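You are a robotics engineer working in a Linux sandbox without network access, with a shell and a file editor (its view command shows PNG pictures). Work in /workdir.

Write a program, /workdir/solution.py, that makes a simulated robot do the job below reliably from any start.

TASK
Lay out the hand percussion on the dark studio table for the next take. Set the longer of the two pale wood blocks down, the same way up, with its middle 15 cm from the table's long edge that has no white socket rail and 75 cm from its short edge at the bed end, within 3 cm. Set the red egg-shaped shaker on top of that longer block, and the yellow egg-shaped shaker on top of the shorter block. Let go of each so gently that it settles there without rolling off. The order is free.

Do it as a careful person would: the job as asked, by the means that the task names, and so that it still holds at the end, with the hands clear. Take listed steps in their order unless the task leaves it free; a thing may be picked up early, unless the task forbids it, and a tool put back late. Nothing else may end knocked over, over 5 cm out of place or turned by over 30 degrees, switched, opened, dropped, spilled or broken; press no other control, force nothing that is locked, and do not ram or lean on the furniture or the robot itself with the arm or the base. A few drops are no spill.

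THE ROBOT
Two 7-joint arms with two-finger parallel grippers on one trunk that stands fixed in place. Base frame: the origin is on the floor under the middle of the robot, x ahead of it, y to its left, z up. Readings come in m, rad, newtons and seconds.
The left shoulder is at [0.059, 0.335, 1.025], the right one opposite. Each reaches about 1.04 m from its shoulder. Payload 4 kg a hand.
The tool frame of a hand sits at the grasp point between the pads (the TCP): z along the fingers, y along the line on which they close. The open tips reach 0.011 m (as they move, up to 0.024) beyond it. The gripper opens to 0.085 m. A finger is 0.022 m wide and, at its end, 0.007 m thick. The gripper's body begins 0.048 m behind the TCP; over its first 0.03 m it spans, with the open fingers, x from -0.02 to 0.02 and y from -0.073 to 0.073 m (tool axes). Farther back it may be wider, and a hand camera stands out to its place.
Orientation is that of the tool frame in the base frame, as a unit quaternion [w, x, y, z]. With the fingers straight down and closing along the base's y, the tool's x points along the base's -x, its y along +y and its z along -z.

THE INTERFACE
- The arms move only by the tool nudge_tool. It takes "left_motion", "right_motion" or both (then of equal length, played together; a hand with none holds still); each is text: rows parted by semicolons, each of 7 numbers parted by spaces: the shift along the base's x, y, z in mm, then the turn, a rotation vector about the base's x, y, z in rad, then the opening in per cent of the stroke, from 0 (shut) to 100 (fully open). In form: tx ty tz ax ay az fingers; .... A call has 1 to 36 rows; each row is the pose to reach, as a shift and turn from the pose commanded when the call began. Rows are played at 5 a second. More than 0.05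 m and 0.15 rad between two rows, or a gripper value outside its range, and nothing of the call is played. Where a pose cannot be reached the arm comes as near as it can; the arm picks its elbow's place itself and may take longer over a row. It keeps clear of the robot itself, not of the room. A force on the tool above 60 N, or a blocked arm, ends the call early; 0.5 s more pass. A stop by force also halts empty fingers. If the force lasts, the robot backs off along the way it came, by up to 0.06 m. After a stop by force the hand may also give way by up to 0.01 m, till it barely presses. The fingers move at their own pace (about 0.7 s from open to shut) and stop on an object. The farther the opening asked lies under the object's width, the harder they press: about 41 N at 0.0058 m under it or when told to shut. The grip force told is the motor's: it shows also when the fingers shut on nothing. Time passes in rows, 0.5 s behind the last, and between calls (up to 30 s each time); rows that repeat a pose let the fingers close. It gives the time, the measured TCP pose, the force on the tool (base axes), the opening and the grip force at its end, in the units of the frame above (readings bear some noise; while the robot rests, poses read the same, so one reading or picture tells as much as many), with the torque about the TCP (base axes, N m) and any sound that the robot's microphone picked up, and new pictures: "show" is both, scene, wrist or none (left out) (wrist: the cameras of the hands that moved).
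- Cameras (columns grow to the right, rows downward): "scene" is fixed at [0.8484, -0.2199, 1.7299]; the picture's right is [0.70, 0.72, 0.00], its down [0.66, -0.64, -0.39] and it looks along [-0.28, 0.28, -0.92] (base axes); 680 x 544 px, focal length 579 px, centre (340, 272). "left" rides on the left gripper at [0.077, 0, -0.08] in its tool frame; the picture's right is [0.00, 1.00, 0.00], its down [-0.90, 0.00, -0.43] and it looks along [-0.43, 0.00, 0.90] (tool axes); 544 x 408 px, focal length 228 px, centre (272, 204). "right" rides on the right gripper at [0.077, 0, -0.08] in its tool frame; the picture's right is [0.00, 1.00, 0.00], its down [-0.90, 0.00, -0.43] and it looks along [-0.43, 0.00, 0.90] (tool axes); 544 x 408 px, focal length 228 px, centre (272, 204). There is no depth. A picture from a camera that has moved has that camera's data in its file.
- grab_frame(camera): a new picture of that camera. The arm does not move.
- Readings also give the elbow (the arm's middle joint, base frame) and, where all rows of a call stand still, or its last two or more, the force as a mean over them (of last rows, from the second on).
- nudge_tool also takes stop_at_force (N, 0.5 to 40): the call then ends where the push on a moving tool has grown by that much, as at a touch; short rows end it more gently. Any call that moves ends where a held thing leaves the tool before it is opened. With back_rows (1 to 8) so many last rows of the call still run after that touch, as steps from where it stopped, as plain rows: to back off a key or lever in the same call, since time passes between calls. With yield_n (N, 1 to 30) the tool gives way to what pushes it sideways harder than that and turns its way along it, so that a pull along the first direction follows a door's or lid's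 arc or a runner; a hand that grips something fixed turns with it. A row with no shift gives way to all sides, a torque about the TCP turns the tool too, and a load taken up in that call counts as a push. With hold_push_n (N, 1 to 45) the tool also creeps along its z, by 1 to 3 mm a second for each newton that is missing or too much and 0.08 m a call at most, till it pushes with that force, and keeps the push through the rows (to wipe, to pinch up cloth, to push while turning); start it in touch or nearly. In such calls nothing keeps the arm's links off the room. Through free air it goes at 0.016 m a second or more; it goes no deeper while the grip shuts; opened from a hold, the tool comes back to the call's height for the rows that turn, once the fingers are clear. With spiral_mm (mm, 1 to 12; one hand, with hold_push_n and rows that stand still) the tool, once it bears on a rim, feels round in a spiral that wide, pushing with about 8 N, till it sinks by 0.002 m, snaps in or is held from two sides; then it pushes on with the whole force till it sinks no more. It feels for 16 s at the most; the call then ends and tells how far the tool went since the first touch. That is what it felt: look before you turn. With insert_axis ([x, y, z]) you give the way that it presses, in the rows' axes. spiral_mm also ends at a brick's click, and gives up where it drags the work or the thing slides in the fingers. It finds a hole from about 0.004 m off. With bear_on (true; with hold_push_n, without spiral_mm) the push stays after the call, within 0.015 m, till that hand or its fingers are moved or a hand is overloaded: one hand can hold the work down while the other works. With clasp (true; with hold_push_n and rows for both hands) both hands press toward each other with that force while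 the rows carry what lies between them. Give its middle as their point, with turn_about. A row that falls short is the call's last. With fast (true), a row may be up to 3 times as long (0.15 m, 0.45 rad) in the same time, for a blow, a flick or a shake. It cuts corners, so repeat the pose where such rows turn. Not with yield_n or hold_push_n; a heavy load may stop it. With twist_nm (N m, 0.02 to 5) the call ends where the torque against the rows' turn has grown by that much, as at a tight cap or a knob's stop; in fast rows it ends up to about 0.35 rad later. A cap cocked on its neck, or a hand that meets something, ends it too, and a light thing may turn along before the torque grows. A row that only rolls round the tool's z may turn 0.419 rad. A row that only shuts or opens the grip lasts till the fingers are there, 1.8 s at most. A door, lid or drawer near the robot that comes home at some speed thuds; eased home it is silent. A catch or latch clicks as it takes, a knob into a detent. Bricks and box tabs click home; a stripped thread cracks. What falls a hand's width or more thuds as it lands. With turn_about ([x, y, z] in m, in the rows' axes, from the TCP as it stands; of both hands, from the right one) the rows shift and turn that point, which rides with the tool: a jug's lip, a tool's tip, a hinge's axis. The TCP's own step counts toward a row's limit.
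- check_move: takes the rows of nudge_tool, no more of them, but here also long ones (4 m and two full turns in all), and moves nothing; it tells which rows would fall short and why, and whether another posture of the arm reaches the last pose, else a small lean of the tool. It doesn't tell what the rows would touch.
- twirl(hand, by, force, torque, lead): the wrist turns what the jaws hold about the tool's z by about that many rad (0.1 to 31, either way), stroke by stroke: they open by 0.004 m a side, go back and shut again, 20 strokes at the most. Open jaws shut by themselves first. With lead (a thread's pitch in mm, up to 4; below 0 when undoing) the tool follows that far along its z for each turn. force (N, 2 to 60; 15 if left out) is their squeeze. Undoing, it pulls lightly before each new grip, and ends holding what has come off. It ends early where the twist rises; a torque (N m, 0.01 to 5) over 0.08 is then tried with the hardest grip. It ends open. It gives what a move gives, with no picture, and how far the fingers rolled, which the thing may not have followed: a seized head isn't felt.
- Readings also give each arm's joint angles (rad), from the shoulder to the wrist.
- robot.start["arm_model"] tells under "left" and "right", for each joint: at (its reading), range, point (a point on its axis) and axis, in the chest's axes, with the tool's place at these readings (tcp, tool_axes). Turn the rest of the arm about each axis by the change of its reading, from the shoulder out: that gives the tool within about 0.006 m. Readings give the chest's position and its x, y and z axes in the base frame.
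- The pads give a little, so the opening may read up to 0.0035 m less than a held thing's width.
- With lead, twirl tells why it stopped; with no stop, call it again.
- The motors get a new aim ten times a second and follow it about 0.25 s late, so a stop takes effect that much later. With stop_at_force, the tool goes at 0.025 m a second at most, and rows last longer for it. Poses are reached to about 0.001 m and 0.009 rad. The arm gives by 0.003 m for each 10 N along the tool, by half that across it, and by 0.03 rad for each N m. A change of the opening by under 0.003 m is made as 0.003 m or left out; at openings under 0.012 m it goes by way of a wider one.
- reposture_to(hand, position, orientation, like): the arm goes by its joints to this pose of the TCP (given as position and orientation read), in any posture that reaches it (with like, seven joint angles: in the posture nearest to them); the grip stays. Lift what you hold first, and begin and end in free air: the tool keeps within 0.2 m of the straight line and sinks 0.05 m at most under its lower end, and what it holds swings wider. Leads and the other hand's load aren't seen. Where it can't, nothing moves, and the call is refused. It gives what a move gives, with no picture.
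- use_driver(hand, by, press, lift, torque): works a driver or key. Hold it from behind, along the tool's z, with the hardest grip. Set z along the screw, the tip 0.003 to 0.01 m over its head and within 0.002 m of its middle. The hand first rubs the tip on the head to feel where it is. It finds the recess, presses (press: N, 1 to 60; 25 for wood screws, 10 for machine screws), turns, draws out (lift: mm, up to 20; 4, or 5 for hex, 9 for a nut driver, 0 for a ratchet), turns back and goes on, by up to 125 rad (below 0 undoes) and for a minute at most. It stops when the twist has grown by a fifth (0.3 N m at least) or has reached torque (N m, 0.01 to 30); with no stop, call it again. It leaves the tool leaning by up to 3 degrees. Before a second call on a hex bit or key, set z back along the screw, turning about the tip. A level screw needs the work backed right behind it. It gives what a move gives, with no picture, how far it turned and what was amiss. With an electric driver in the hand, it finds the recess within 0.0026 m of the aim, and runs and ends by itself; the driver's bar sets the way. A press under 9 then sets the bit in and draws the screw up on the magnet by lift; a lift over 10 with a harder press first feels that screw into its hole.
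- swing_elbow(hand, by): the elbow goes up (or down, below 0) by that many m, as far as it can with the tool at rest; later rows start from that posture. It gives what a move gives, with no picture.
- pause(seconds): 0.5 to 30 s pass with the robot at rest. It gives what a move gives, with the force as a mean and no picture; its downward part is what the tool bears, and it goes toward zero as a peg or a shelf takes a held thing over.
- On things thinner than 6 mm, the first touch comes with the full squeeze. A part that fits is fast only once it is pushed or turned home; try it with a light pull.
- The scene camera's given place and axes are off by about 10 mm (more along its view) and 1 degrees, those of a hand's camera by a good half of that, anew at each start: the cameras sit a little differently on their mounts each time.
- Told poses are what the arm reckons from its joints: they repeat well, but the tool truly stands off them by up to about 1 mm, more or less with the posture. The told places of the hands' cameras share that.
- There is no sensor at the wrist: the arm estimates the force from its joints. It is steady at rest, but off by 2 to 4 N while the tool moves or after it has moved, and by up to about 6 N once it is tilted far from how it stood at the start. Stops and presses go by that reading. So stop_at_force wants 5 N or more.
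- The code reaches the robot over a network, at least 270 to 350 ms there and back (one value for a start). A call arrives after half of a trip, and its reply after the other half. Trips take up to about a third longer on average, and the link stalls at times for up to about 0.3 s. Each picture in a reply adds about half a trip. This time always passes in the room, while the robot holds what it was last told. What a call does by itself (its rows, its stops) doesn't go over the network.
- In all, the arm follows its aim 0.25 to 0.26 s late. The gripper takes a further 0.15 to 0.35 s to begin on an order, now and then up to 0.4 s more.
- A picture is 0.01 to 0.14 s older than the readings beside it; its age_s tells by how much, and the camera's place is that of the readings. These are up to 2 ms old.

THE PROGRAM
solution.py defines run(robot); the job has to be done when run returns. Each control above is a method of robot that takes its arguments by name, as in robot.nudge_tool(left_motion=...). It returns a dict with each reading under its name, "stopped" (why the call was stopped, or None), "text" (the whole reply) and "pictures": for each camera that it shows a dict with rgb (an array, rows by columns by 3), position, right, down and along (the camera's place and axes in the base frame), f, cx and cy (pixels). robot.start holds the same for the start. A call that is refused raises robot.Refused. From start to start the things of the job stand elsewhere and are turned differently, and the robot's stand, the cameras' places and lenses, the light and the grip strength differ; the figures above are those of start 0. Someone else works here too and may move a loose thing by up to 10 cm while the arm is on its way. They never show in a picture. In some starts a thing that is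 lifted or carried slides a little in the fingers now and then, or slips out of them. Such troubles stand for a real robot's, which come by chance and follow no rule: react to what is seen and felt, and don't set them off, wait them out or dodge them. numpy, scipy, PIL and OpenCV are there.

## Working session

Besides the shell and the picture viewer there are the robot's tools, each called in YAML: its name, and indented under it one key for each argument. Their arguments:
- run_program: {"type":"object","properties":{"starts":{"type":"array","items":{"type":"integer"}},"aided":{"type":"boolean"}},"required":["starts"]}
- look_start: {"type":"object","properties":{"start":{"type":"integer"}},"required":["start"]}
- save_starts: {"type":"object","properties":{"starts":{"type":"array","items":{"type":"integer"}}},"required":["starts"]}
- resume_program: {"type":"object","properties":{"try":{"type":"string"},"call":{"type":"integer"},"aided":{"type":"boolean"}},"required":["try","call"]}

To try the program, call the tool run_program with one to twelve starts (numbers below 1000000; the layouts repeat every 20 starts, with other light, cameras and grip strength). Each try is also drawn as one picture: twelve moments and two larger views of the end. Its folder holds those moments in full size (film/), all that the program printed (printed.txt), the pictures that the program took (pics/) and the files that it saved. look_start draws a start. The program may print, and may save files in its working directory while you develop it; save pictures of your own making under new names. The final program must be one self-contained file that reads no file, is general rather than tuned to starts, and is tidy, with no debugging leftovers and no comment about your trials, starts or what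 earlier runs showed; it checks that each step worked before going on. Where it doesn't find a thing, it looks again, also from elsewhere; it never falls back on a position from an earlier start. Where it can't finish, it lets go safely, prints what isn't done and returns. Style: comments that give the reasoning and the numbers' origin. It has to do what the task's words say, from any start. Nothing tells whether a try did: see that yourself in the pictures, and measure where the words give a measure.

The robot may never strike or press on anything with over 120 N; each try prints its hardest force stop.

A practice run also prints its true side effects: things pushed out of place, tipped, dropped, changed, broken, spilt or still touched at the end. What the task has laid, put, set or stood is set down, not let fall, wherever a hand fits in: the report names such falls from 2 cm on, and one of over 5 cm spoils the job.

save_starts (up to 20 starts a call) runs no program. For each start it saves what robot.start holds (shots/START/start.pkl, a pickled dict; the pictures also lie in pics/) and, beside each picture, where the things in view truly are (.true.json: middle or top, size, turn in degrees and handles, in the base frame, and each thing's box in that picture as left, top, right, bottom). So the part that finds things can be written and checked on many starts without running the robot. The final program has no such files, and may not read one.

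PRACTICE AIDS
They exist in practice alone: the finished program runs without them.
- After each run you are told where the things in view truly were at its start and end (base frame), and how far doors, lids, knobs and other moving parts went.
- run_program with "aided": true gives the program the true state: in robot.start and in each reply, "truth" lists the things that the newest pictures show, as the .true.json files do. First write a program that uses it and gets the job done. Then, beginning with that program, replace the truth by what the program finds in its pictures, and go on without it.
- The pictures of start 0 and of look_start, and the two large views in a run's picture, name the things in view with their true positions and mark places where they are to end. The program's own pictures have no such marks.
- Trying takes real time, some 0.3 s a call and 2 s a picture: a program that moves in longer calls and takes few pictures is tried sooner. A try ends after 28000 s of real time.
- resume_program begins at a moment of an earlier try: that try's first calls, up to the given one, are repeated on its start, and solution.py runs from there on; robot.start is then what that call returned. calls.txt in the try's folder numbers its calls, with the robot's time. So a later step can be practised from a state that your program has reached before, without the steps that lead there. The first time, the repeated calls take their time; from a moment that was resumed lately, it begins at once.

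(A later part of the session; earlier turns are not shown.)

run_program:
  starts: [706,726,701,779,705,777,702,799,730,710,764,756]
  aided: false

```text
start 706: the program ran to its end; ended at 370 s after 155 calls; force stops 0; side effects: none; picture: runs/070_start706/film.png
truly, at the start (base frame, m): wood block middle [0.696, -0.202, 0.746], turned 20.0 degrees; studio table front top [0.73, 0.06, 0.725], turned 0.0 degrees; egg shaker middle [0.814, -0.07, 0.752], turned 104.0 degrees; egg shaker middle [0.79, 0.281, 0.752], turned -79.0 degrees; wood block middle [0.643, 0.395, 0.746], turned 76.0 degrees; egg shaker middle [0.67, 0.18, 0.752], turned 0.0 degrees
truly, at the end (base frame, m): wood block middle [0.75, 0.071, 0.746], turned 20.0 degrees; studio table front top [0.73, 0.06, 0.725], turned 0.0 degrees; egg shaker middle [0.751, 0.073, 0.795], turned 126.0 degrees; egg shaker middle [0.643, 0.396, 0.795], turned -93.0 degrees; wood block middle [0.643, 0.395, 0.746], turned 76.0 degrees; egg shaker middle [0.67, 0.18, 0.752], turned 0.0 degrees; rechargeable battery middle [0.897, -0.379, 0.735], turned -90.0 degrees; rechargeable battery middle [0.925, -0.379, 0.735], turned -90.0 degrees; red patch cable plug middle [0.929, 0.286, 0.729], turned -91.0 degrees; parts tray middle [0.925, -0.41, 0.734], turned -90.0 degrees; cassette middle [0.915, 0.44, 0.731], turned -86.0 degrees; nine volt battery middle [0.925, -0.445, 0.737], turned 0.0 degrees; purple instrument cable plug middle [0.941, -0.285, 0.731], turned -91.0 degrees; red patch cable plug middle [0.929, 0.234, 0.729], turned 90.0 degrees; alkaline battery middle [0.953, -0.379, 0.735], turned -90.0 degrees; purple instrument cable plug middle [0.941, -0.215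, 0.731], turned 91.0 degrees
truly, parts that move: drum machine step eight button slides from 0 (shut) to 3 (open) mm: -0 at the start, -0 to -0 on the way, -0 at the end; drum machine step seven button slides from 0 (shut) to 3 (open) mm: -0 at the start, -0 to -0 on the way, -0 at the end; drum machine step three button slides from 0 (shut) to 3 (open) mm: -0 at the start, -0 to -0 on the way, -0 at the end; drum machine step four button slides from 0 (shut) to 3 (open) mm: -0 at the start, -0 to -0 on the way, -0 at the end; drum machine step two button slides from 0 (shut) to 3 (open) mm: -0 at the start, -0 to -0 on the way, -0 at the end; drum machine step five button slides from 0 (shut) to 3 (open) mm: -0 at the start, -0 to -0 on the way, -0 at the end; drum machine step one button slides from 0 (shut) to 3 (open) mm: -0 at the start, -0 to -0 on the way, -0 at the end; practice pad power button slides from 0 (shut) to 3 (open) mm: -0 at the start, -0 to -0 on the way, -0 at the end
the yellow egg has slid in the fingers and is set down beside its block
the yellow egg has slid in the fingers and is set down beside its block
the yellow egg has slid in the fingers and is set down beside its block
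done: the yellow egg is on the short block
done: the long block is at its place
done: the red egg is on the long block

start 726: the program ran to its end; ended at 266 s after 110 calls; force stops 0; side effects: none; picture: runs/070_start726/film.png
truly, at the start (base frame, m): wood block middle [0.696, -0.202, 0.746], turned 20.0 degrees; studio table front top [0.73, 0.06, 0.725], turned 0.0 degrees; egg shaker middle [0.814, -0.07, 0.752], turned 104.0 degrees; egg shaker middle [0.79, 0.281, 0.752], turned -79.0 degrees; wood block middle [0.643, 0.395, 0.746], turned 76.0 degrees; egg shaker middle [0.67, 0.18, 0.752], turned 0.0 degrees
truly, at the end (base frame, m): wood block middle [0.749, 0.068, 0.746], turned 19.0 degrees; studio table front top [0.73, 0.06, 0.725], turned 0.0 degrees; egg shaker middle [0.749, 0.07, 0.795], turned 115.0 degrees; egg shaker middle [0.643, 0.395, 0.795], turned -79.0 degrees; wood block middle [0.643, 0.395, 0.746], turned 76.0 degrees; egg shaker middle [0.67, 0.18, 0.752], turned 0.0 degrees; rechargeable battery middle [0.897, -0.379, 0.735], turned -90.0 degrees; rechargeable battery middle [0.925, -0.379, 0.735], turned -90.0 degrees; red patch cable plug middle [0.929, 0.286, 0.729], turned -91.0 degrees; cassette middle [0.915, 0.44, 0.731], turned -86.0 degrees; parts tray middle [0.925, -0.41, 0.734], turned -90.0 degrees; nine volt battery middle [0.925, -0.445, 0.737], turned 0.0 degrees; purple instrument cable plug middle [0.941, -0.285, 0.731], turned -91.0 degrees; red patch cable plug middle [0.929, 0.234, 0.729], turned 90.0 degrees; alkaline battery middle [0.953, -0.379, 0.735], turned -90.0 degrees; purple instrument cable plug middle [0.941, -0.215, 0.731], turned 91.0 degrees
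truly, parts that move: drum machine step eight button slides from 0 (shut) to 3 (open) mm: -0 at the start, -0 to -0 on the way, -0 at the end; drum machine step seven button slides from 0 (shut) to 3 (open) mm: -0 at the start, -0 to -0 on the way, -0 at the end; drum machine step three button slides from 0 (shut) to 3 (open) mm: -0 at the start, -0 to -0 on the way, -0 at the end; drum machine step four button slides from 0 (shut) to 3 (open) mm: -0 at the start, -0 to -0 on the way, -0 at the end; drum machine step two button slides from 0 (shut) to 3 (open) mm: -0 at the start, -0 to -0 on the way, -0 at the end; drum machine step five button slides from 0 (shut) to 3 (open) mm: -0 at the start, -0 to -0 on the way, -0 at the end; drum machine step one button slides from 0 (shut) to 3 (open) mm: -0 at the start, -0 to -0 on the way, -0 at the end; practice pad power button slides from 0 (shut) to 3 (open) mm: -0 at the start, -0 to -0 on the way, -0 at the end
the long block has moved
the long block has moved
done: the yellow egg is on the short block
done: the long block is at its place
done: the red egg is on the long block

start 701: the program ran to its end; ended at 234 s after 87 calls; force stops 0; side effects: none; picture: runs/070_start701/film.png
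truly, at the start (base frame, m): wood block middle [0.748, -0.313, 0.746], turned 20.0 degrees; studio table front top [0.73, 0.06, 0.725], turned 0.0 degrees; egg shaker middle [0.831, -0.146, 0.752], turned 135.0 degrees; egg shaker middle [0.836, 0.33, 0.752], turned 179.0 degrees; wood block middle [0.699, 0.371, 0.746], turned 124.0 degrees; egg shaker middle [0.67, 0.18, 0.752], turned 0.0 degrees; red patch cable plug middle [0.929, 0.286, 0.729], turned -91.0 degrees; red patch cable plug middle [0.929, 0.234, 0.729], turned 90.0 degrees
truly, at the end (base frame, m): wood block middle [0.75, 0.068, 0.746], turned 20.0 degrees; studio table front top [0.73, 0.06, 0.725], turned 0.0 degrees; egg shaker middle [0.75, 0.068, 0.795], turned 166.0 degrees; egg shaker middle [0.699, 0.369, 0.795], turned 169.0 degrees; wood block middle [0.699, 0.371, 0.746], turned 124.0 degrees; egg shaker middle [0.67, 0.18, 0.752], turned 0.0 degrees; rechargeable battery middle [0.897, -0.379, 0.735], turned -90.0 degrees; rechargeable battery middle [0.925, -0.379, 0.735], turned -90.0 degrees; red patch cable plug middle [0.929, 0.286, 0.729], turned -91.0 degrees; parts tray middle [0.925, -0.41, 0.734], turned -90.0 degrees; cassette middle [0.915, 0.44, 0.731], turned -86.0 degrees; nine volt battery middle [0.925, -0.445, 0.737], turned 0.0 degrees; purple instrument cable plug middle [0.941, -0.285, 0.731], turned -91.0 degrees; red patch cable plug middle [0.929, 0.234, 0.729], turned 90.0 degrees; alkaline battery middle [0.953, -0.379, 0.735], turned -90.0 degrees; purple instrument cable plug middle [0.941, -0.215, 0.731], turned 91.0 degrees
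truly, parts that move: drum machine step eight button slides from 0 (shut) to 3 (open) mm: -0 at the start, -0 to -0 on the way, -0 at the end; drum machine step seven button slides from 0 (shut) to 3 (open) mm: -0 at the start, -0 to -0 on the way, -0 at the end; drum machine step three button slides from 0 (shut) to 3 (open) mm: -0 at the start, -0 to -0 on the way, -0 at the end; drum machine step four button slides from 0 (shut) to 3 (open) mm: -0 at the start, -0 to -0 on the way, -0 at the end; drum machine step two button slides from 0 (shut) to 3 (open) mm: -0 at the start, -0 to -0 on the way, -0 at the end; drum machine step five button slides from 0 (shut) to 3 (open) mm: -0 at the start, -0 to -0 on the way, -0 at the end; drum machine step one button slides from 0 (shut) to 3 (open) mm: -0 at the start, -0 to -0 on the way, -0 at the end; practice pad power button slides from 0 (shut) to 3 (open) mm: -0 at the start, -0 to -0 on the way, -0 at the end
done: the yellow egg is on the short block
done: the long block is at its place
done: the red egg is on the long block

start 779: the program ran to its end; ended at 305 s after 132 calls; force stops 0; side effects: none; picture: runs/070_start779/film.png
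truly, at the start (base frame, m): wood block middle [0.756, -0.341, 0.746], turned 20.0 degrees; studio table front top [0.73, 0.01, 0.725], turned 0.0 degrees; egg shaker middle [0.72, -0.241, 0.752], turned -107.0 degrees; egg shaker middle [0.86, 0.152, 0.752], turned -103.0 degrees; wood block middle [0.689, 0.314, 0.746], turned 135.0 degrees; egg shaker middle [0.67, 0.13, 0.752], turned 0.0 degrees
truly, at the end (base frame, m): wood block middle [0.752, 0.02, 0.746], turned 20.0 degrees; studio table front top [0.73, 0.01, 0.725], turned 0.0 degrees; egg shaker middle [0.752, 0.023, 0.795], turned -118.0 degrees; egg shaker middle [0.69, 0.314, 0.795], turned -100.0 degrees; wood block middle [0.689, 0.314, 0.746], turned 135.0 degrees; egg shaker middle [0.67, 0.13, 0.752], turned 0.0 degrees; rechargeable battery middle [0.897, -0.429, 0.735], turned -90.0 degrees; cassette middle [0.915, 0.39, 0.731], turned -86.0 degrees; rechargeable battery middle [0.925, -0.429, 0.735], turned -90.0 degrees; purple instrument cable plug middle [0.941, -0.335, 0.731], turned -91.0 degrees; red patch cable plug middle [0.929, 0.236, 0.729], turned -91.0 degrees; purple instrument cable plug middle [0.941, -0.265, 0.731], turned 91.0 degrees; parts tray middle [0.925, -0.46, 0.734], turned -90.0 degrees; nine volt battery middle [0.925, -0.495, 0.737], turned 0.0 degrees; green patch cable plug middle [0.929, -0.187, 0.729], turned -91.0 degrees; red patch cable plug middle [0.929, 0.184, 0.729], turned 90.0 degrees
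truly, parts that move: drum machine step eight button slides from 0 (shut) to 3 (open) mm: -0 at the start, -0 to -0 on the way, -0 at the end; drum machine step seven button slides from 0 (shut) to 3 (open) mm: -0 at the start, -0 to -0 on the way, -0 at the end; practice pad power button slides from 0 (shut) to 3 (open) mm: -0 at the start, -0 to -0 on the way, -0 at the end; drum machine step one button slides from 0 (shut) to 3 (open) mm: -0 at the start, -0 to -0 on the way, -0 at the end; drum machine step two button slides from 0 (shut) to 3 (open) mm: -0 at the start, -0 to -0 on the way, -0 at the end; drum machine step three button slides from 0 (shut) to 3 (open) mm: -0 at the start, -0 to -0 on the way, -0 at the end; drum machine step four button slides from 0 (shut) to 3 (open) mm: -0 at the start, -0 to -0 on the way, -0 at the end; drum machine step five button slides from 0 (shut) to 3 (open) mm: -0 at the start, -0 to -0 on the way, -0 at the end
the yellow egg has slid in the fingers and is set down beside its block
the red egg has slid in the fingers and is set down beside its block
done: the yellow egg is on the short block
done: the long block is at its place
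done: the red egg is on the long block

start 705: the program ran to its end; ended at 216 s after 91 calls; force stops 0; side effects: none; picture: runs/070_start705/film.png
truly, at the start (base frame, m): wood block middle [0.761, -0.389, 0.746], turned 20.0 degrees; studio table front top [0.78, 0.01, 0.725], turned 0.0 degrees; egg shaker middle [0.898, -0.141, 0.752], turned -70.0 degrees; egg shaker middle [0.671, 0.222, 0.752], turned 47.0 degrees; wood block middle [0.836, 0.224, 0.746], turned 70.0 degrees; egg shaker middle [0.72, 0.13, 0.752], turned 0.0 degrees
truly, at the end (base frame, m): wood block middle [0.8, 0.02, 0.746], turned 20.0 degrees; studio table front top [0.78, 0.01, 0.725], turned 0.0 degrees; egg shaker middle [0.8, 0.019, 0.795], turned -51.0 degrees; egg shaker middle [0.836, 0.224, 0.795], turned 46.0 degrees; wood block middle [0.836, 0.224, 0.746], turned 70.0 degrees; egg shaker middle [0.72, 0.13, 0.752], turned 0.0 degrees; rechargeable battery middle [0.947, -0.429, 0.735], turned -90.0 degrees; cassette middle [0.965, 0.39, 0.731], turned -86.0 degrees; rechargeable battery middle [0.975, -0.429, 0.735], turned -90.0 degrees; purple instrument cable plug middle [0.991, -0.335, 0.731], turned -91.0 degrees
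truly, parts that move: practice pad power button slides from 0 (shut) to 3 (open) mm: -0 at the start, -0 to -0 on the way, -0 at the end; drum machine step one button slides from 0 (shut) to 3 (open) mm: -0 at the start, -0 to -0 on the way, -0 at the end; drum machine step two button slides from 0 (shut) to 3 (open) mm: -0 at the start, -0 to -0 on the way, -0 at the end; drum machine step three button slides from 0 (shut) to 3 (open) mm: -0 at the start, -0 to -0 on the way, -0 at the end; drum machine step four button slides from 0 (shut) to 3 (open) mm: -0 at the start, -0 to -0 on the way, -0 at the end; drum machine step five button slides from 0 (shut) to 3 (open) mm: -0 at the start, -0 to -0 on the way, -0 at the end; drum machine step six button slides from 0 (shut) to 3 (open) mm: -0 at the start, -0 to -0 on the way, -0 at the end; drum machine step seven button slides from 0 (shut) to 3 (open) mm: -0 at the start, -0 to -0 on the way, -0 at the end
the long block has moved
done: the yellow egg is on the short block
done: the long block is at its place
done: the red egg is on the long block

start 777: the program ran to its end; ended at 221 s after 89 calls; force stops 0; side effects: none; picture: runs/070_start777/film.png
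truly, at the start (base frame, m): wood block middle [0.685, -0.492, 0.746], turned 20.0 degrees; studio table front top [0.73, 0.01, 0.725], turned 0.0 degrees; egg shaker middle [0.713, -0.11, 0.752], turned 12.0 degrees; egg shaker middle [0.62, 0.042, 0.752], turned -90.0 degrees; wood block middle [0.76, 0.205, 0.746], turned -82.0 degrees; egg shaker middle [0.67, 0.13, 0.752], turned 0.0 degrees
truly, at the end (base frame, m): wood block middle [0.75, 0.019, 0.746], turned 20.0 degrees; studio table front top [0.73, 0.01, 0.725], turned 0.0 degrees; egg shaker middle [0.75, 0.019, 0.795], turned 22.0 degrees; egg shaker middle [0.76, 0.204, 0.795], turned -91.0 degrees; wood block middle [0.76, 0.205, 0.746], turned -82.0 degrees; egg shaker middle [0.67, 0.13, 0.752], turned 0.0 degrees; rechargeable battery middle [0.897, -0.429, 0.735], turned -90.0 degrees; cassette middle [0.915, 0.39, 0.731], turned -86.0 degrees; rechargeable battery middle [0.925, -0.429, 0.735], turned -90.0 degrees; purple instrument cable plug middle [0.941, -0.335, 0.731], turned -91.0 degrees; red patch cable plug middle [0.929, 0.236, 0.729], turned -91.0 degrees; purple instrument cable plug middle [0.941, -0.265, 0.731], turned 91.0 degrees; parts tray middle [0.925, -0.46, 0.734], turned -90.0 degrees; nine volt battery middle [0.925, -0.495, 0.737], turned 0.0 degrees; green patch cable plug middle [0.929, -0.187, 0.729], turned -91.0 degrees; alkaline battery middle [0.953, -0.429, 0.735], turned -90.0 degrees
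truly, parts that move: drum machine step eight button slides from 0 (shut) to 3 (open) mm: -0 at the start, -0 to -0 on the way, -0 at the end; drum machine step seven button slides from 0 (shut) to 3 (open) mm: -0 at the start, -0 to -0 on the way, -0 at the end; practice pad power button slides from 0 (shut) to 3 (open) mm: -0 at the start, -0 to -0 on the way, -0 at the end; drum machine step one button slides from 0 (shut) to 3 (open) mm: -0 at the start, -0 to -0 on the way, -0 at the end; drum machine step two button slides from 0 (shut) to 3 (open) mm: -0 at the start, -0 to -0 on the way, -0 at the end; drum machine step three button slides from 0 (shut) to 3 (open) mm: -0 at the start, -0 to -0 on the way, -0 at the end; drum machine step four button slides from 0 (shut) to 3 (open) mm: -0 at the start, -0 to -0 on the way, -0 at the end; drum machine step five button slides from 0 (shut) to 3 (open) mm: -0 at the start, -0 to -0 on the way, -0 at the end
done: the yellow egg is on the short block
done: the long block is at its place
done: the red egg is on the long block

start 702: the program ran to its end; ended at 200 s after 85 calls; force stops 0; side effects: none; picture: runs/070_start702/film.png
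truly, at the start (base frame, m): wood block middle [0.737, -0.196, 0.746], turned 20.0 degrees; studio table front top [0.73, 0.06, 0.725], turned 0.0 degrees; egg shaker middle [0.805, -0.093, 0.752], turned 138.0 degrees; egg shaker middle [0.806, 0.243, 0.752], turned -58.0 degrees; wood block middle [0.653, 0.376, 0.746], turned -96.0 degrees; egg shaker middle [0.67, 0.18, 0.752], turned 0.0 degrees
truly, at the end (base frame, m): wood block middle [0.75, 0.069, 0.746], turned 20.0 degrees; studio table front top [0.73, 0.06, 0.725], turned 0.0 degrees; egg shaker middle [0.75, 0.069, 0.795], turned 148.0 degrees; egg shaker middle [0.653, 0.377, 0.795], turned -78.0 degrees; wood block middle [0.653, 0.376, 0.746], turned -96.0 degrees; egg shaker middle [0.67, 0.18, 0.752], turned 0.0 degrees; rechargeable battery middle [0.897, -0.379, 0.735], turned -90.0 degrees; rechargeable battery middle [0.925, -0.379, 0.735], turned -90.0 degrees; red patch cable plug middle [0.929, 0.286, 0.729], turned -91.0 degrees; cassette middle [0.915, 0.44, 0.731], turned -86.0 degrees; parts tray middle [0.925, -0.41, 0.734], turned -90.0 degrees; nine volt battery middle [0.925, -0.445, 0.737], turned 0.0 degrees; purple instrument cable plug middle [0.941, -0.285, 0.731], turned -91.0 degrees; red patch cable plug middle [0.929, 0.234, 0.729], turned 90.0 degrees; alkaline battery middle [0.953, -0.379, 0.735], turned -90.0 degrees; purple instrument cable plug middle [0.941, -0.215, 0.731], turned 91.0 degrees
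truly, parts that move: drum machine step eight button slides from 0 (shut) to 3 (open) mm: -0 at the start, -0 to -0 on the way, -0 at the end; drum machine step three button slides from 0 (shut) to 3 (open) mm: -0 at the start, -0 to -0 on the way, -0 at the end; drum machine step four button slides from 0 (shut) to 3 (open) mm: -0 at the start, -0 to -0 on the way, -0 at the end; drum machine step two button slides from 0 (shut) to 3 (open) mm: -0 at the start, -0 to -0 on the way, -0 at the end; drum machine step five button slides from 0 (shut) to 3 (open) mm: -0 at the start, -0 to -0 on the way, -0 at the end; drum machine step one button slides from 0 (shut) to 3 (open) mm: -0 at the start, -0 to -0 on the way, -0 at the end; practice pad power button slides from 0 (shut) to 3 (open) mm: -0 at the start, -0 to -0 on the way, -0 at the end; drum machine step six button slides from 0 (shut) to 3 (open) mm: -0 at the start, -0 to -0 on the way, -0 at the end
done: the yellow egg is on the short block
done: the long block is at its place
done: the red egg is on the long block

start 799: the program ran to its end; ended at 211 s after 85 calls; force stops 0; side effects: none; picture: runs/070_start799/film.png
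truly, at the start (base frame, m): wood block middle [0.756, -0.341, 0.746], turned 20.0 degrees; studio table front top [0.73, 0.01, 0.725], turned 0.0 degrees; egg shaker middle [0.72, -0.241, 0.752], turned -107.0 degrees; egg shaker middle [0.86, 0.152, 0.752], turned -103.0 degrees; wood block middle [0.689, 0.314, 0.746], turned 135.0 degrees; egg shaker middle [0.67, 0.13, 0.752], turned 0.0 degrees
truly, at the end (base frame, m): wood block middle [0.75, 0.019, 0.746], turned 20.0 degrees; studio table front top [0.73, 0.01, 0.725], turned 0.0 degrees; egg shaker middle [0.751, 0.021, 0.795], turned -98.0 degrees; egg shaker middle [0.69, 0.314, 0.795], turned -114.0 degrees; wood block middle [0.689, 0.314, 0.746], turned 135.0 degrees; egg shaker middle [0.67, 0.13, 0.752], turned 0.0 degrees; rechargeable battery middle [0.897, -0.429, 0.735], turned -90.0 degrees; cassette middle [0.915, 0.39, 0.731], turned -86.0 degrees; rechargeable battery middle [0.925, -0.429, 0.735], turned -90.0 degrees; purple instrument cable plug middle [0.941, -0.335, 0.731], turned -91.0 degrees; drum machine step eight button middle [0.923, 0.512, 0.768], slid to -0.0 (shut 0.0, open 0.003); red patch cable plug middle [0.929, 0.236, 0.729], turned -91.0 degrees; purple instrument cable plug middle [0.941, -0.265, 0.731], turned 91.0 degrees; parts tray middle [0.925, -0.46, 0.734], turned -90.0 degrees; drum machine step seven button middle [0.923, 0.54, 0.768], slid to -0.0 (shut 0.0, open 0.003); nine volt battery middle [0.925, -0.495, 0.737], turned 0.0 degrees
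truly, parts that move: drum machine step eight button slides from 0 (shut) to 3 (open) mm: -0 at the start, -0 to -0 on the way, -0 at the end; drum machine step seven button slides from 0 (shut) to 3 (open) mm: -0 at the start, -0 to -0 on the way, -0 at the end; practice pad power button slides from 0 (shut) to 3 (open) mm: -0 at the start, -0 to -0 on the way, -0 at the end; drum machine step one button slides from 0 (shut) to 3 (open) mm: -0 at the start, -0 to -0 on the way, -0 at the end; drum machine step two button slides from 0 (shut) to 3 (open) mm: -0 at the start, -0 to -0 on the way, -0 at the end; drum machine step three button slides from 0 (shut) to 3 (open) mm: -0 at the start, -0 to -0 on the way, -0 at the end; drum machine step four button slides from 0 (shut) to 3 (open) mm: -0 at the start, -0 to -0 on the way, -0 at the end; drum machine step five button slides from 0 (shut) to 3 (open) mm: -0 at the start, -0 to -0 on the way, -0 at the end
done: the yellow egg is on the short block
done: the long block is at its place
done: the red egg is on the long block

start 730: the program ran to its end; ended at 181 s after 76 calls; force stops 0; side effects: none; picture: runs/070_start730/film.png
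truly, at the start (base frame, m): wood block middle [0.838, -0.22, 0.746], turned 20.0 degrees; studio table front top [0.78, -0.04, 0.725], turned 0.0 degrees; egg shaker middle [0.672, -0.208, 0.752], turned -28.0 degrees; egg shaker middle [0.825, 0.156, 0.752], turned 109.0 degrees; wood block middle [0.829, 0.484, 0.746], turned 91.0 degrees; egg shaker middle [0.72, 0.08, 0.752], turned 0.0 degrees
truly, at the end (base frame, m): wood block middle [0.8, -0.028, 0.746], turned 21.0 degrees; studio table front top [0.78, -0.04, 0.725], turned 0.0 degrees; egg shaker middle [0.8, -0.027, 0.795], turned 2.0 degrees; egg shaker middle [0.828, 0.485, 0.795], turned 108.0 degrees; wood block middle [0.829, 0.484, 0.746], turned 91.0 degrees; egg shaker middle [0.72, 0.08, 0.752], turned 0.0 degrees; cassette middle [0.965, 0.34, 0.731], turned -86.0 degrees; drum machine step eight button middle [0.973, 0.462, 0.768], slid to -0.0 (shut 0.0, open 0.003); rechargeable battery middle [0.947, -0.479, 0.735], turned -90.0 degrees; drum machine step seven button middle [0.973, 0.49, 0.768], slid to -0.0 (shut 0.0, open 0.003); purple instrument cable plug middle [0.991, -0.315, 0.731], turned 91.0 degrees
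truly, parts that move: drum machine step eight button slides from 0 (shut) to 3 (open) mm: -0 at the start, -0 to -0 on the way, -0 at the end; drum machine step seven button slides from 0 (shut) to 3 (open) mm: -0 at the start, -0 to -0 on the way, -0 at the end; drum machine step six button slides from 0 (shut) to 3 (open) mm: -0 at the start, -0 to -0 on the way, -0 at the end; drum machine step five button slides from 0 (shut) to 3 (open) mm: -0 at the start, -0 to -0 on the way, -0 at the end; drum machine fill button slides from 0 (shut) to 3 (open) mm: -0 at the start, -0 to -0 on the way, -0 at the end; drum machine step four button slides from 0 (shut) to 3 (open) mm: -0 at the start, -0 to -0 on the way, -0 at the end; practice pad power button slides from 0 (shut) to 3 (open) mm: -0 at the start, -0 to -0 on the way, -0 at the end; drum machine step one button slides from 0 (shut) to 3 (open) mm: -0 at the start, -0 to -0 on the way, -0 at the end
the long block has moved
done: the yellow egg is on the short block
done: the long block is at its place
done: the red egg is on the long block

start 710: the program ran to its end; ended at 304 s after 129 calls; force stops 0; side effects: none; picture: runs/070_start710/film.png
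truly, at the start (base frame, m): wood block middle [0.838, -0.22, 0.746], turned 20.0 degrees; studio table front top [0.78, -0.04, 0.725], turned 0.0 degrees; egg shaker middle [0.672, -0.208, 0.752], turned -28.0 degrees; egg shaker middle [0.825, 0.156, 0.752], turned 109.0 degrees; wood block middle [0.829, 0.484, 0.746], turned 91.0 degrees; egg shaker middle [0.72, 0.08, 0.752], turned 0.0 degrees
truly, at the end (base frame, m): wood block middle [0.801, -0.029, 0.746], turned 23.0 degrees; studio table front top [0.78, -0.04, 0.725], turned 0.0 degrees; egg shaker middle [0.8, -0.028, 0.795], turned -28.0 degrees; egg shaker middle [0.829, 0.485, 0.795], turned 108.0 degrees; wood block middle [0.829, 0.484, 0.746], turned 91.0 degrees; egg shaker middle [0.72, 0.08, 0.752], turned 0.0 degrees; cassette middle [0.965, 0.34, 0.731], turned -86.0 degrees; drum machine step eight button middle [0.973, 0.462, 0.768], slid to -0.0 (shut 0.0, open 0.003); rechargeable battery middle [0.947, -0.479, 0.735], turned -90.0 degrees; drum machine step seven button middle [0.973, 0.49, 0.768], slid to -0.0 (shut 0.0, open 0.003); purple instrument cable plug middle [0.991, -0.315, 0.731], turned 91.0 degrees
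truly, parts that move: drum machine step eight button slides from 0 (shut) to 3 (open) mm: -0 at the start, -0 to -0 on the way, -0 at the end; drum machine step seven button slides from 0 (shut) to 3 (open) mm: -0 at the start, -0 to -0 on the way, -0 at the end; drum machine step six button slides from 0 (shut) to 3 (open) mm: -0 at the start, -0 to -0 on the way, -0 at the end; drum machine step five button slides from 0 (shut) to 3 (open) mm: -0 at the start, -0 to -0 on the way, -0 at the end; drum machine fill button slides from 0 (shut) to 3 (open) mm: -0 at the start, -0 to -0 on the way, -0 at the end; practice pad power button slides from 0 (shut) to 3 (open) mm: -0 at the start, -0 to -0 on the way, -0 at the end; drum machine step one button slides from 0 (shut) to 3 (open) mm: -0 at the start, -0 to -0 on the way, -0 at the end; drum machine step two button slides from 0 (shut) to 3 (open) mm: -0 at the start, -0 to -0 on the way, -0 at the end
the long block has moved
the long block is not in the fingers
the long block is not in the fingers
the red egg has slid in the fingers and is set down beside its block
done: the yellow egg is on the short block
done: the long block is at its place
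done: the red egg is on the long block

start 764: the program ran to its end; ended at 217 s after 90 calls; force stops 0; side effects: none; picture: runs/070_start764/film.png
truly, at the start (base frame, m): wood block middle [0.629, -0.284, 0.746], turned 20.0 degrees; studio table front top [0.68, 0.06, 0.725], turned 0.0 degrees; egg shaker middle [0.68, -0.134, 0.752], turned -138.0 degrees; egg shaker middle [0.782, 0.227, 0.752], turned 176.0 degrees; wood block middle [0.729, 0.338, 0.746], turned -82.0 degrees; egg shaker middle [0.62, 0.18, 0.752], turned 0.0 degrees
truly, at the end (base frame, m): wood block middle [0.7, 0.07, 0.746], turned 19.0 degrees; studio table front top [0.68, 0.06, 0.725], turned 0.0 degrees; egg shaker middle [0.701, 0.072, 0.795], turned -138.0 degrees; egg shaker middle [0.729, 0.337, 0.795], turned 175.0 degrees; wood block middle [0.729, 0.338, 0.746], turned -82.0 degrees; egg shaker middle [0.62, 0.18, 0.752], turned 0.0 degrees; rechargeable battery middle [0.847, -0.379, 0.735], turned -90.0 degrees; rechargeable battery middle [0.875, -0.379, 0.735], turned -90.0 degrees; red patch cable plug middle [0.879, 0.286, 0.729], turned -91.0 degrees; cassette middle [0.865, 0.44, 0.731], turned -86.0 degrees; parts tray middle [0.875, -0.41, 0.734], turned -90.0 degrees; purple instrument cable plug middle [0.891, -0.285, 0.731], turned -91.0 degrees; nine volt battery middle [0.875, -0.445, 0.737], turned 0.0 degrees; red patch cable plug middle [0.879, 0.234, 0.729], turned 90.0 degrees; alkaline battery middle [0.903, -0.379, 0.735], turned -90.0 degrees; purple instrument cable plug middle [0.891, -0.215, 0.731], turned 91.0 degrees
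truly, parts that move: drum machine step eight button slides from 0 (shut) to 3 (open) mm: -0 at the start, -0 to -0 on the way, -0 at the end; drum machine step seven button slides from 0 (shut) to 3 (open) mm: -0 at the start, -0 to -0 on the way, -0 at the end; drum machine fill button slides from 0 (shut) to 3 (open) mm: -0 at the start, -0 to -0 on the way, -0 at the end; drum machine clear button slides from 0 (shut) to 3 (open) mm: -0 at the start, -0 to -0 on the way, -0 at the end; drum machine play button slides from 0 (shut) to 3 (open) mm: -0 at the start, -0 to -0 on the way, -0 at the end; drum machine step three button slides from 0 (shut) to 3 (open) mm: -0 at the start, -0 to -0 on the way, -0 at the end; drum machine step four button slides from 0 (shut) to 3 (open) mm: -0 at the start, -0 to -0 on the way, -0 at the end; drum machine step two button slides from 0 (shut) to 3 (open) mm: -0 at the start, -0 to -0 on the way, -0 at the end
the long block has moved
done: the yellow egg is on the short block
done: the long block is at its place
done: the red egg is on the long block

start 756: the program ran to its end; ended at 217 s after 91 calls; force stops 0; side effects: none; picture: runs/070_start756/film.png
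truly, at the start (base frame, m): wood block middle [0.637, -0.301, 0.746], turned 20.0 degrees; studio table front top [0.68, 0.01, 0.725], turned 0.0 degrees; egg shaker middle [0.657, -0.187, 0.752], turned -55.0 degrees; egg shaker middle [0.772, 0.408, 0.752], turned -146.0 degrees; wood block middle [0.646, 0.418, 0.746], turned 53.0 degrees; egg shaker middle [0.62, 0.13, 0.752], turned 0.0 degrees
truly, at the end (base frame, m): wood block middle [0.7, 0.018, 0.746], turned 20.0 degrees; studio table front top [0.68, 0.01, 0.725], turned 0.0 degrees; egg shaker middle [0.7, 0.018, 0.795], turned -57.0 degrees; egg shaker middle [0.646, 0.419, 0.795], turned -146.0 degrees; wood block middle [0.646, 0.418, 0.746], turned 53.0 degrees; egg shaker middle [0.62, 0.13, 0.752], turned 0.0 degrees; rechargeable battery middle [0.847, -0.429, 0.735], turned -90.0 degrees; cassette middle [0.865, 0.39, 0.731], turned -86.0 degrees; purple instrument cable plug middle [0.891, -0.335, 0.731], turned -91.0 degrees; rechargeable battery middle [0.875, -0.429, 0.735], turned -90.0 degrees; drum machine step eight button middle [0.873, 0.512, 0.768], slid to -0.0 (shut 0.0, open 0.003); red patch cable plug middle [0.879, 0.236, 0.729], turned -91.0 degrees; purple instrument cable plug middle [0.891, -0.265, 0.731], turned 91.0 degrees; parts tray middle [0.875, -0.46, 0.734], turned -90.0 degrees; alkaline battery middle [0.903, -0.429, 0.735], turned -90.0 degrees; drum machine step seven button middle [0.873, 0.54, 0.768], slid to -0.0 (shut 0.0, open 0.003)
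truly, parts that move: drum machine step eight button slides from 0 (shut) to 3 (open) mm: -0 at the start, -0 to -0 on the way, -0 at the end; drum machine step seven button slides from 0 (shut) to 3 (open) mm: -0 at the start, -0 to -0 on the way, -0 at the end; drum machine step six button slides from 0 (shut) to 3 (open) mm: -0 at the start, -0 to -0 on the way, -0 at the end; drum machine fill button slides from 0 (shut) to 3 (open) mm: -0 at the start, -0 to -0 on the way, -0 at the end; drum machine step five button slides from 0 (shut) to 3 (open) mm: -0 at the start, -0 to -0 on the way, -0 at the end; drum machine clear button slides from 0 (shut) to 3 (open) mm: -0 at the start, -0 to -0 on the way, -0 at the end; drum machine play button slides from 0 (shut) to 3 (open) mm: -0 at the start, -0 to -0 on the way, -0 at the end; drum machine step four button slides from 0 (shut) to 3 (open) mm: -0 at the start, -0 to -0 on the way, -0 at the end
the long block has moved
done: the yellow egg is on the short block
done: the long block is at its place
done: the red egg is on the long block
```

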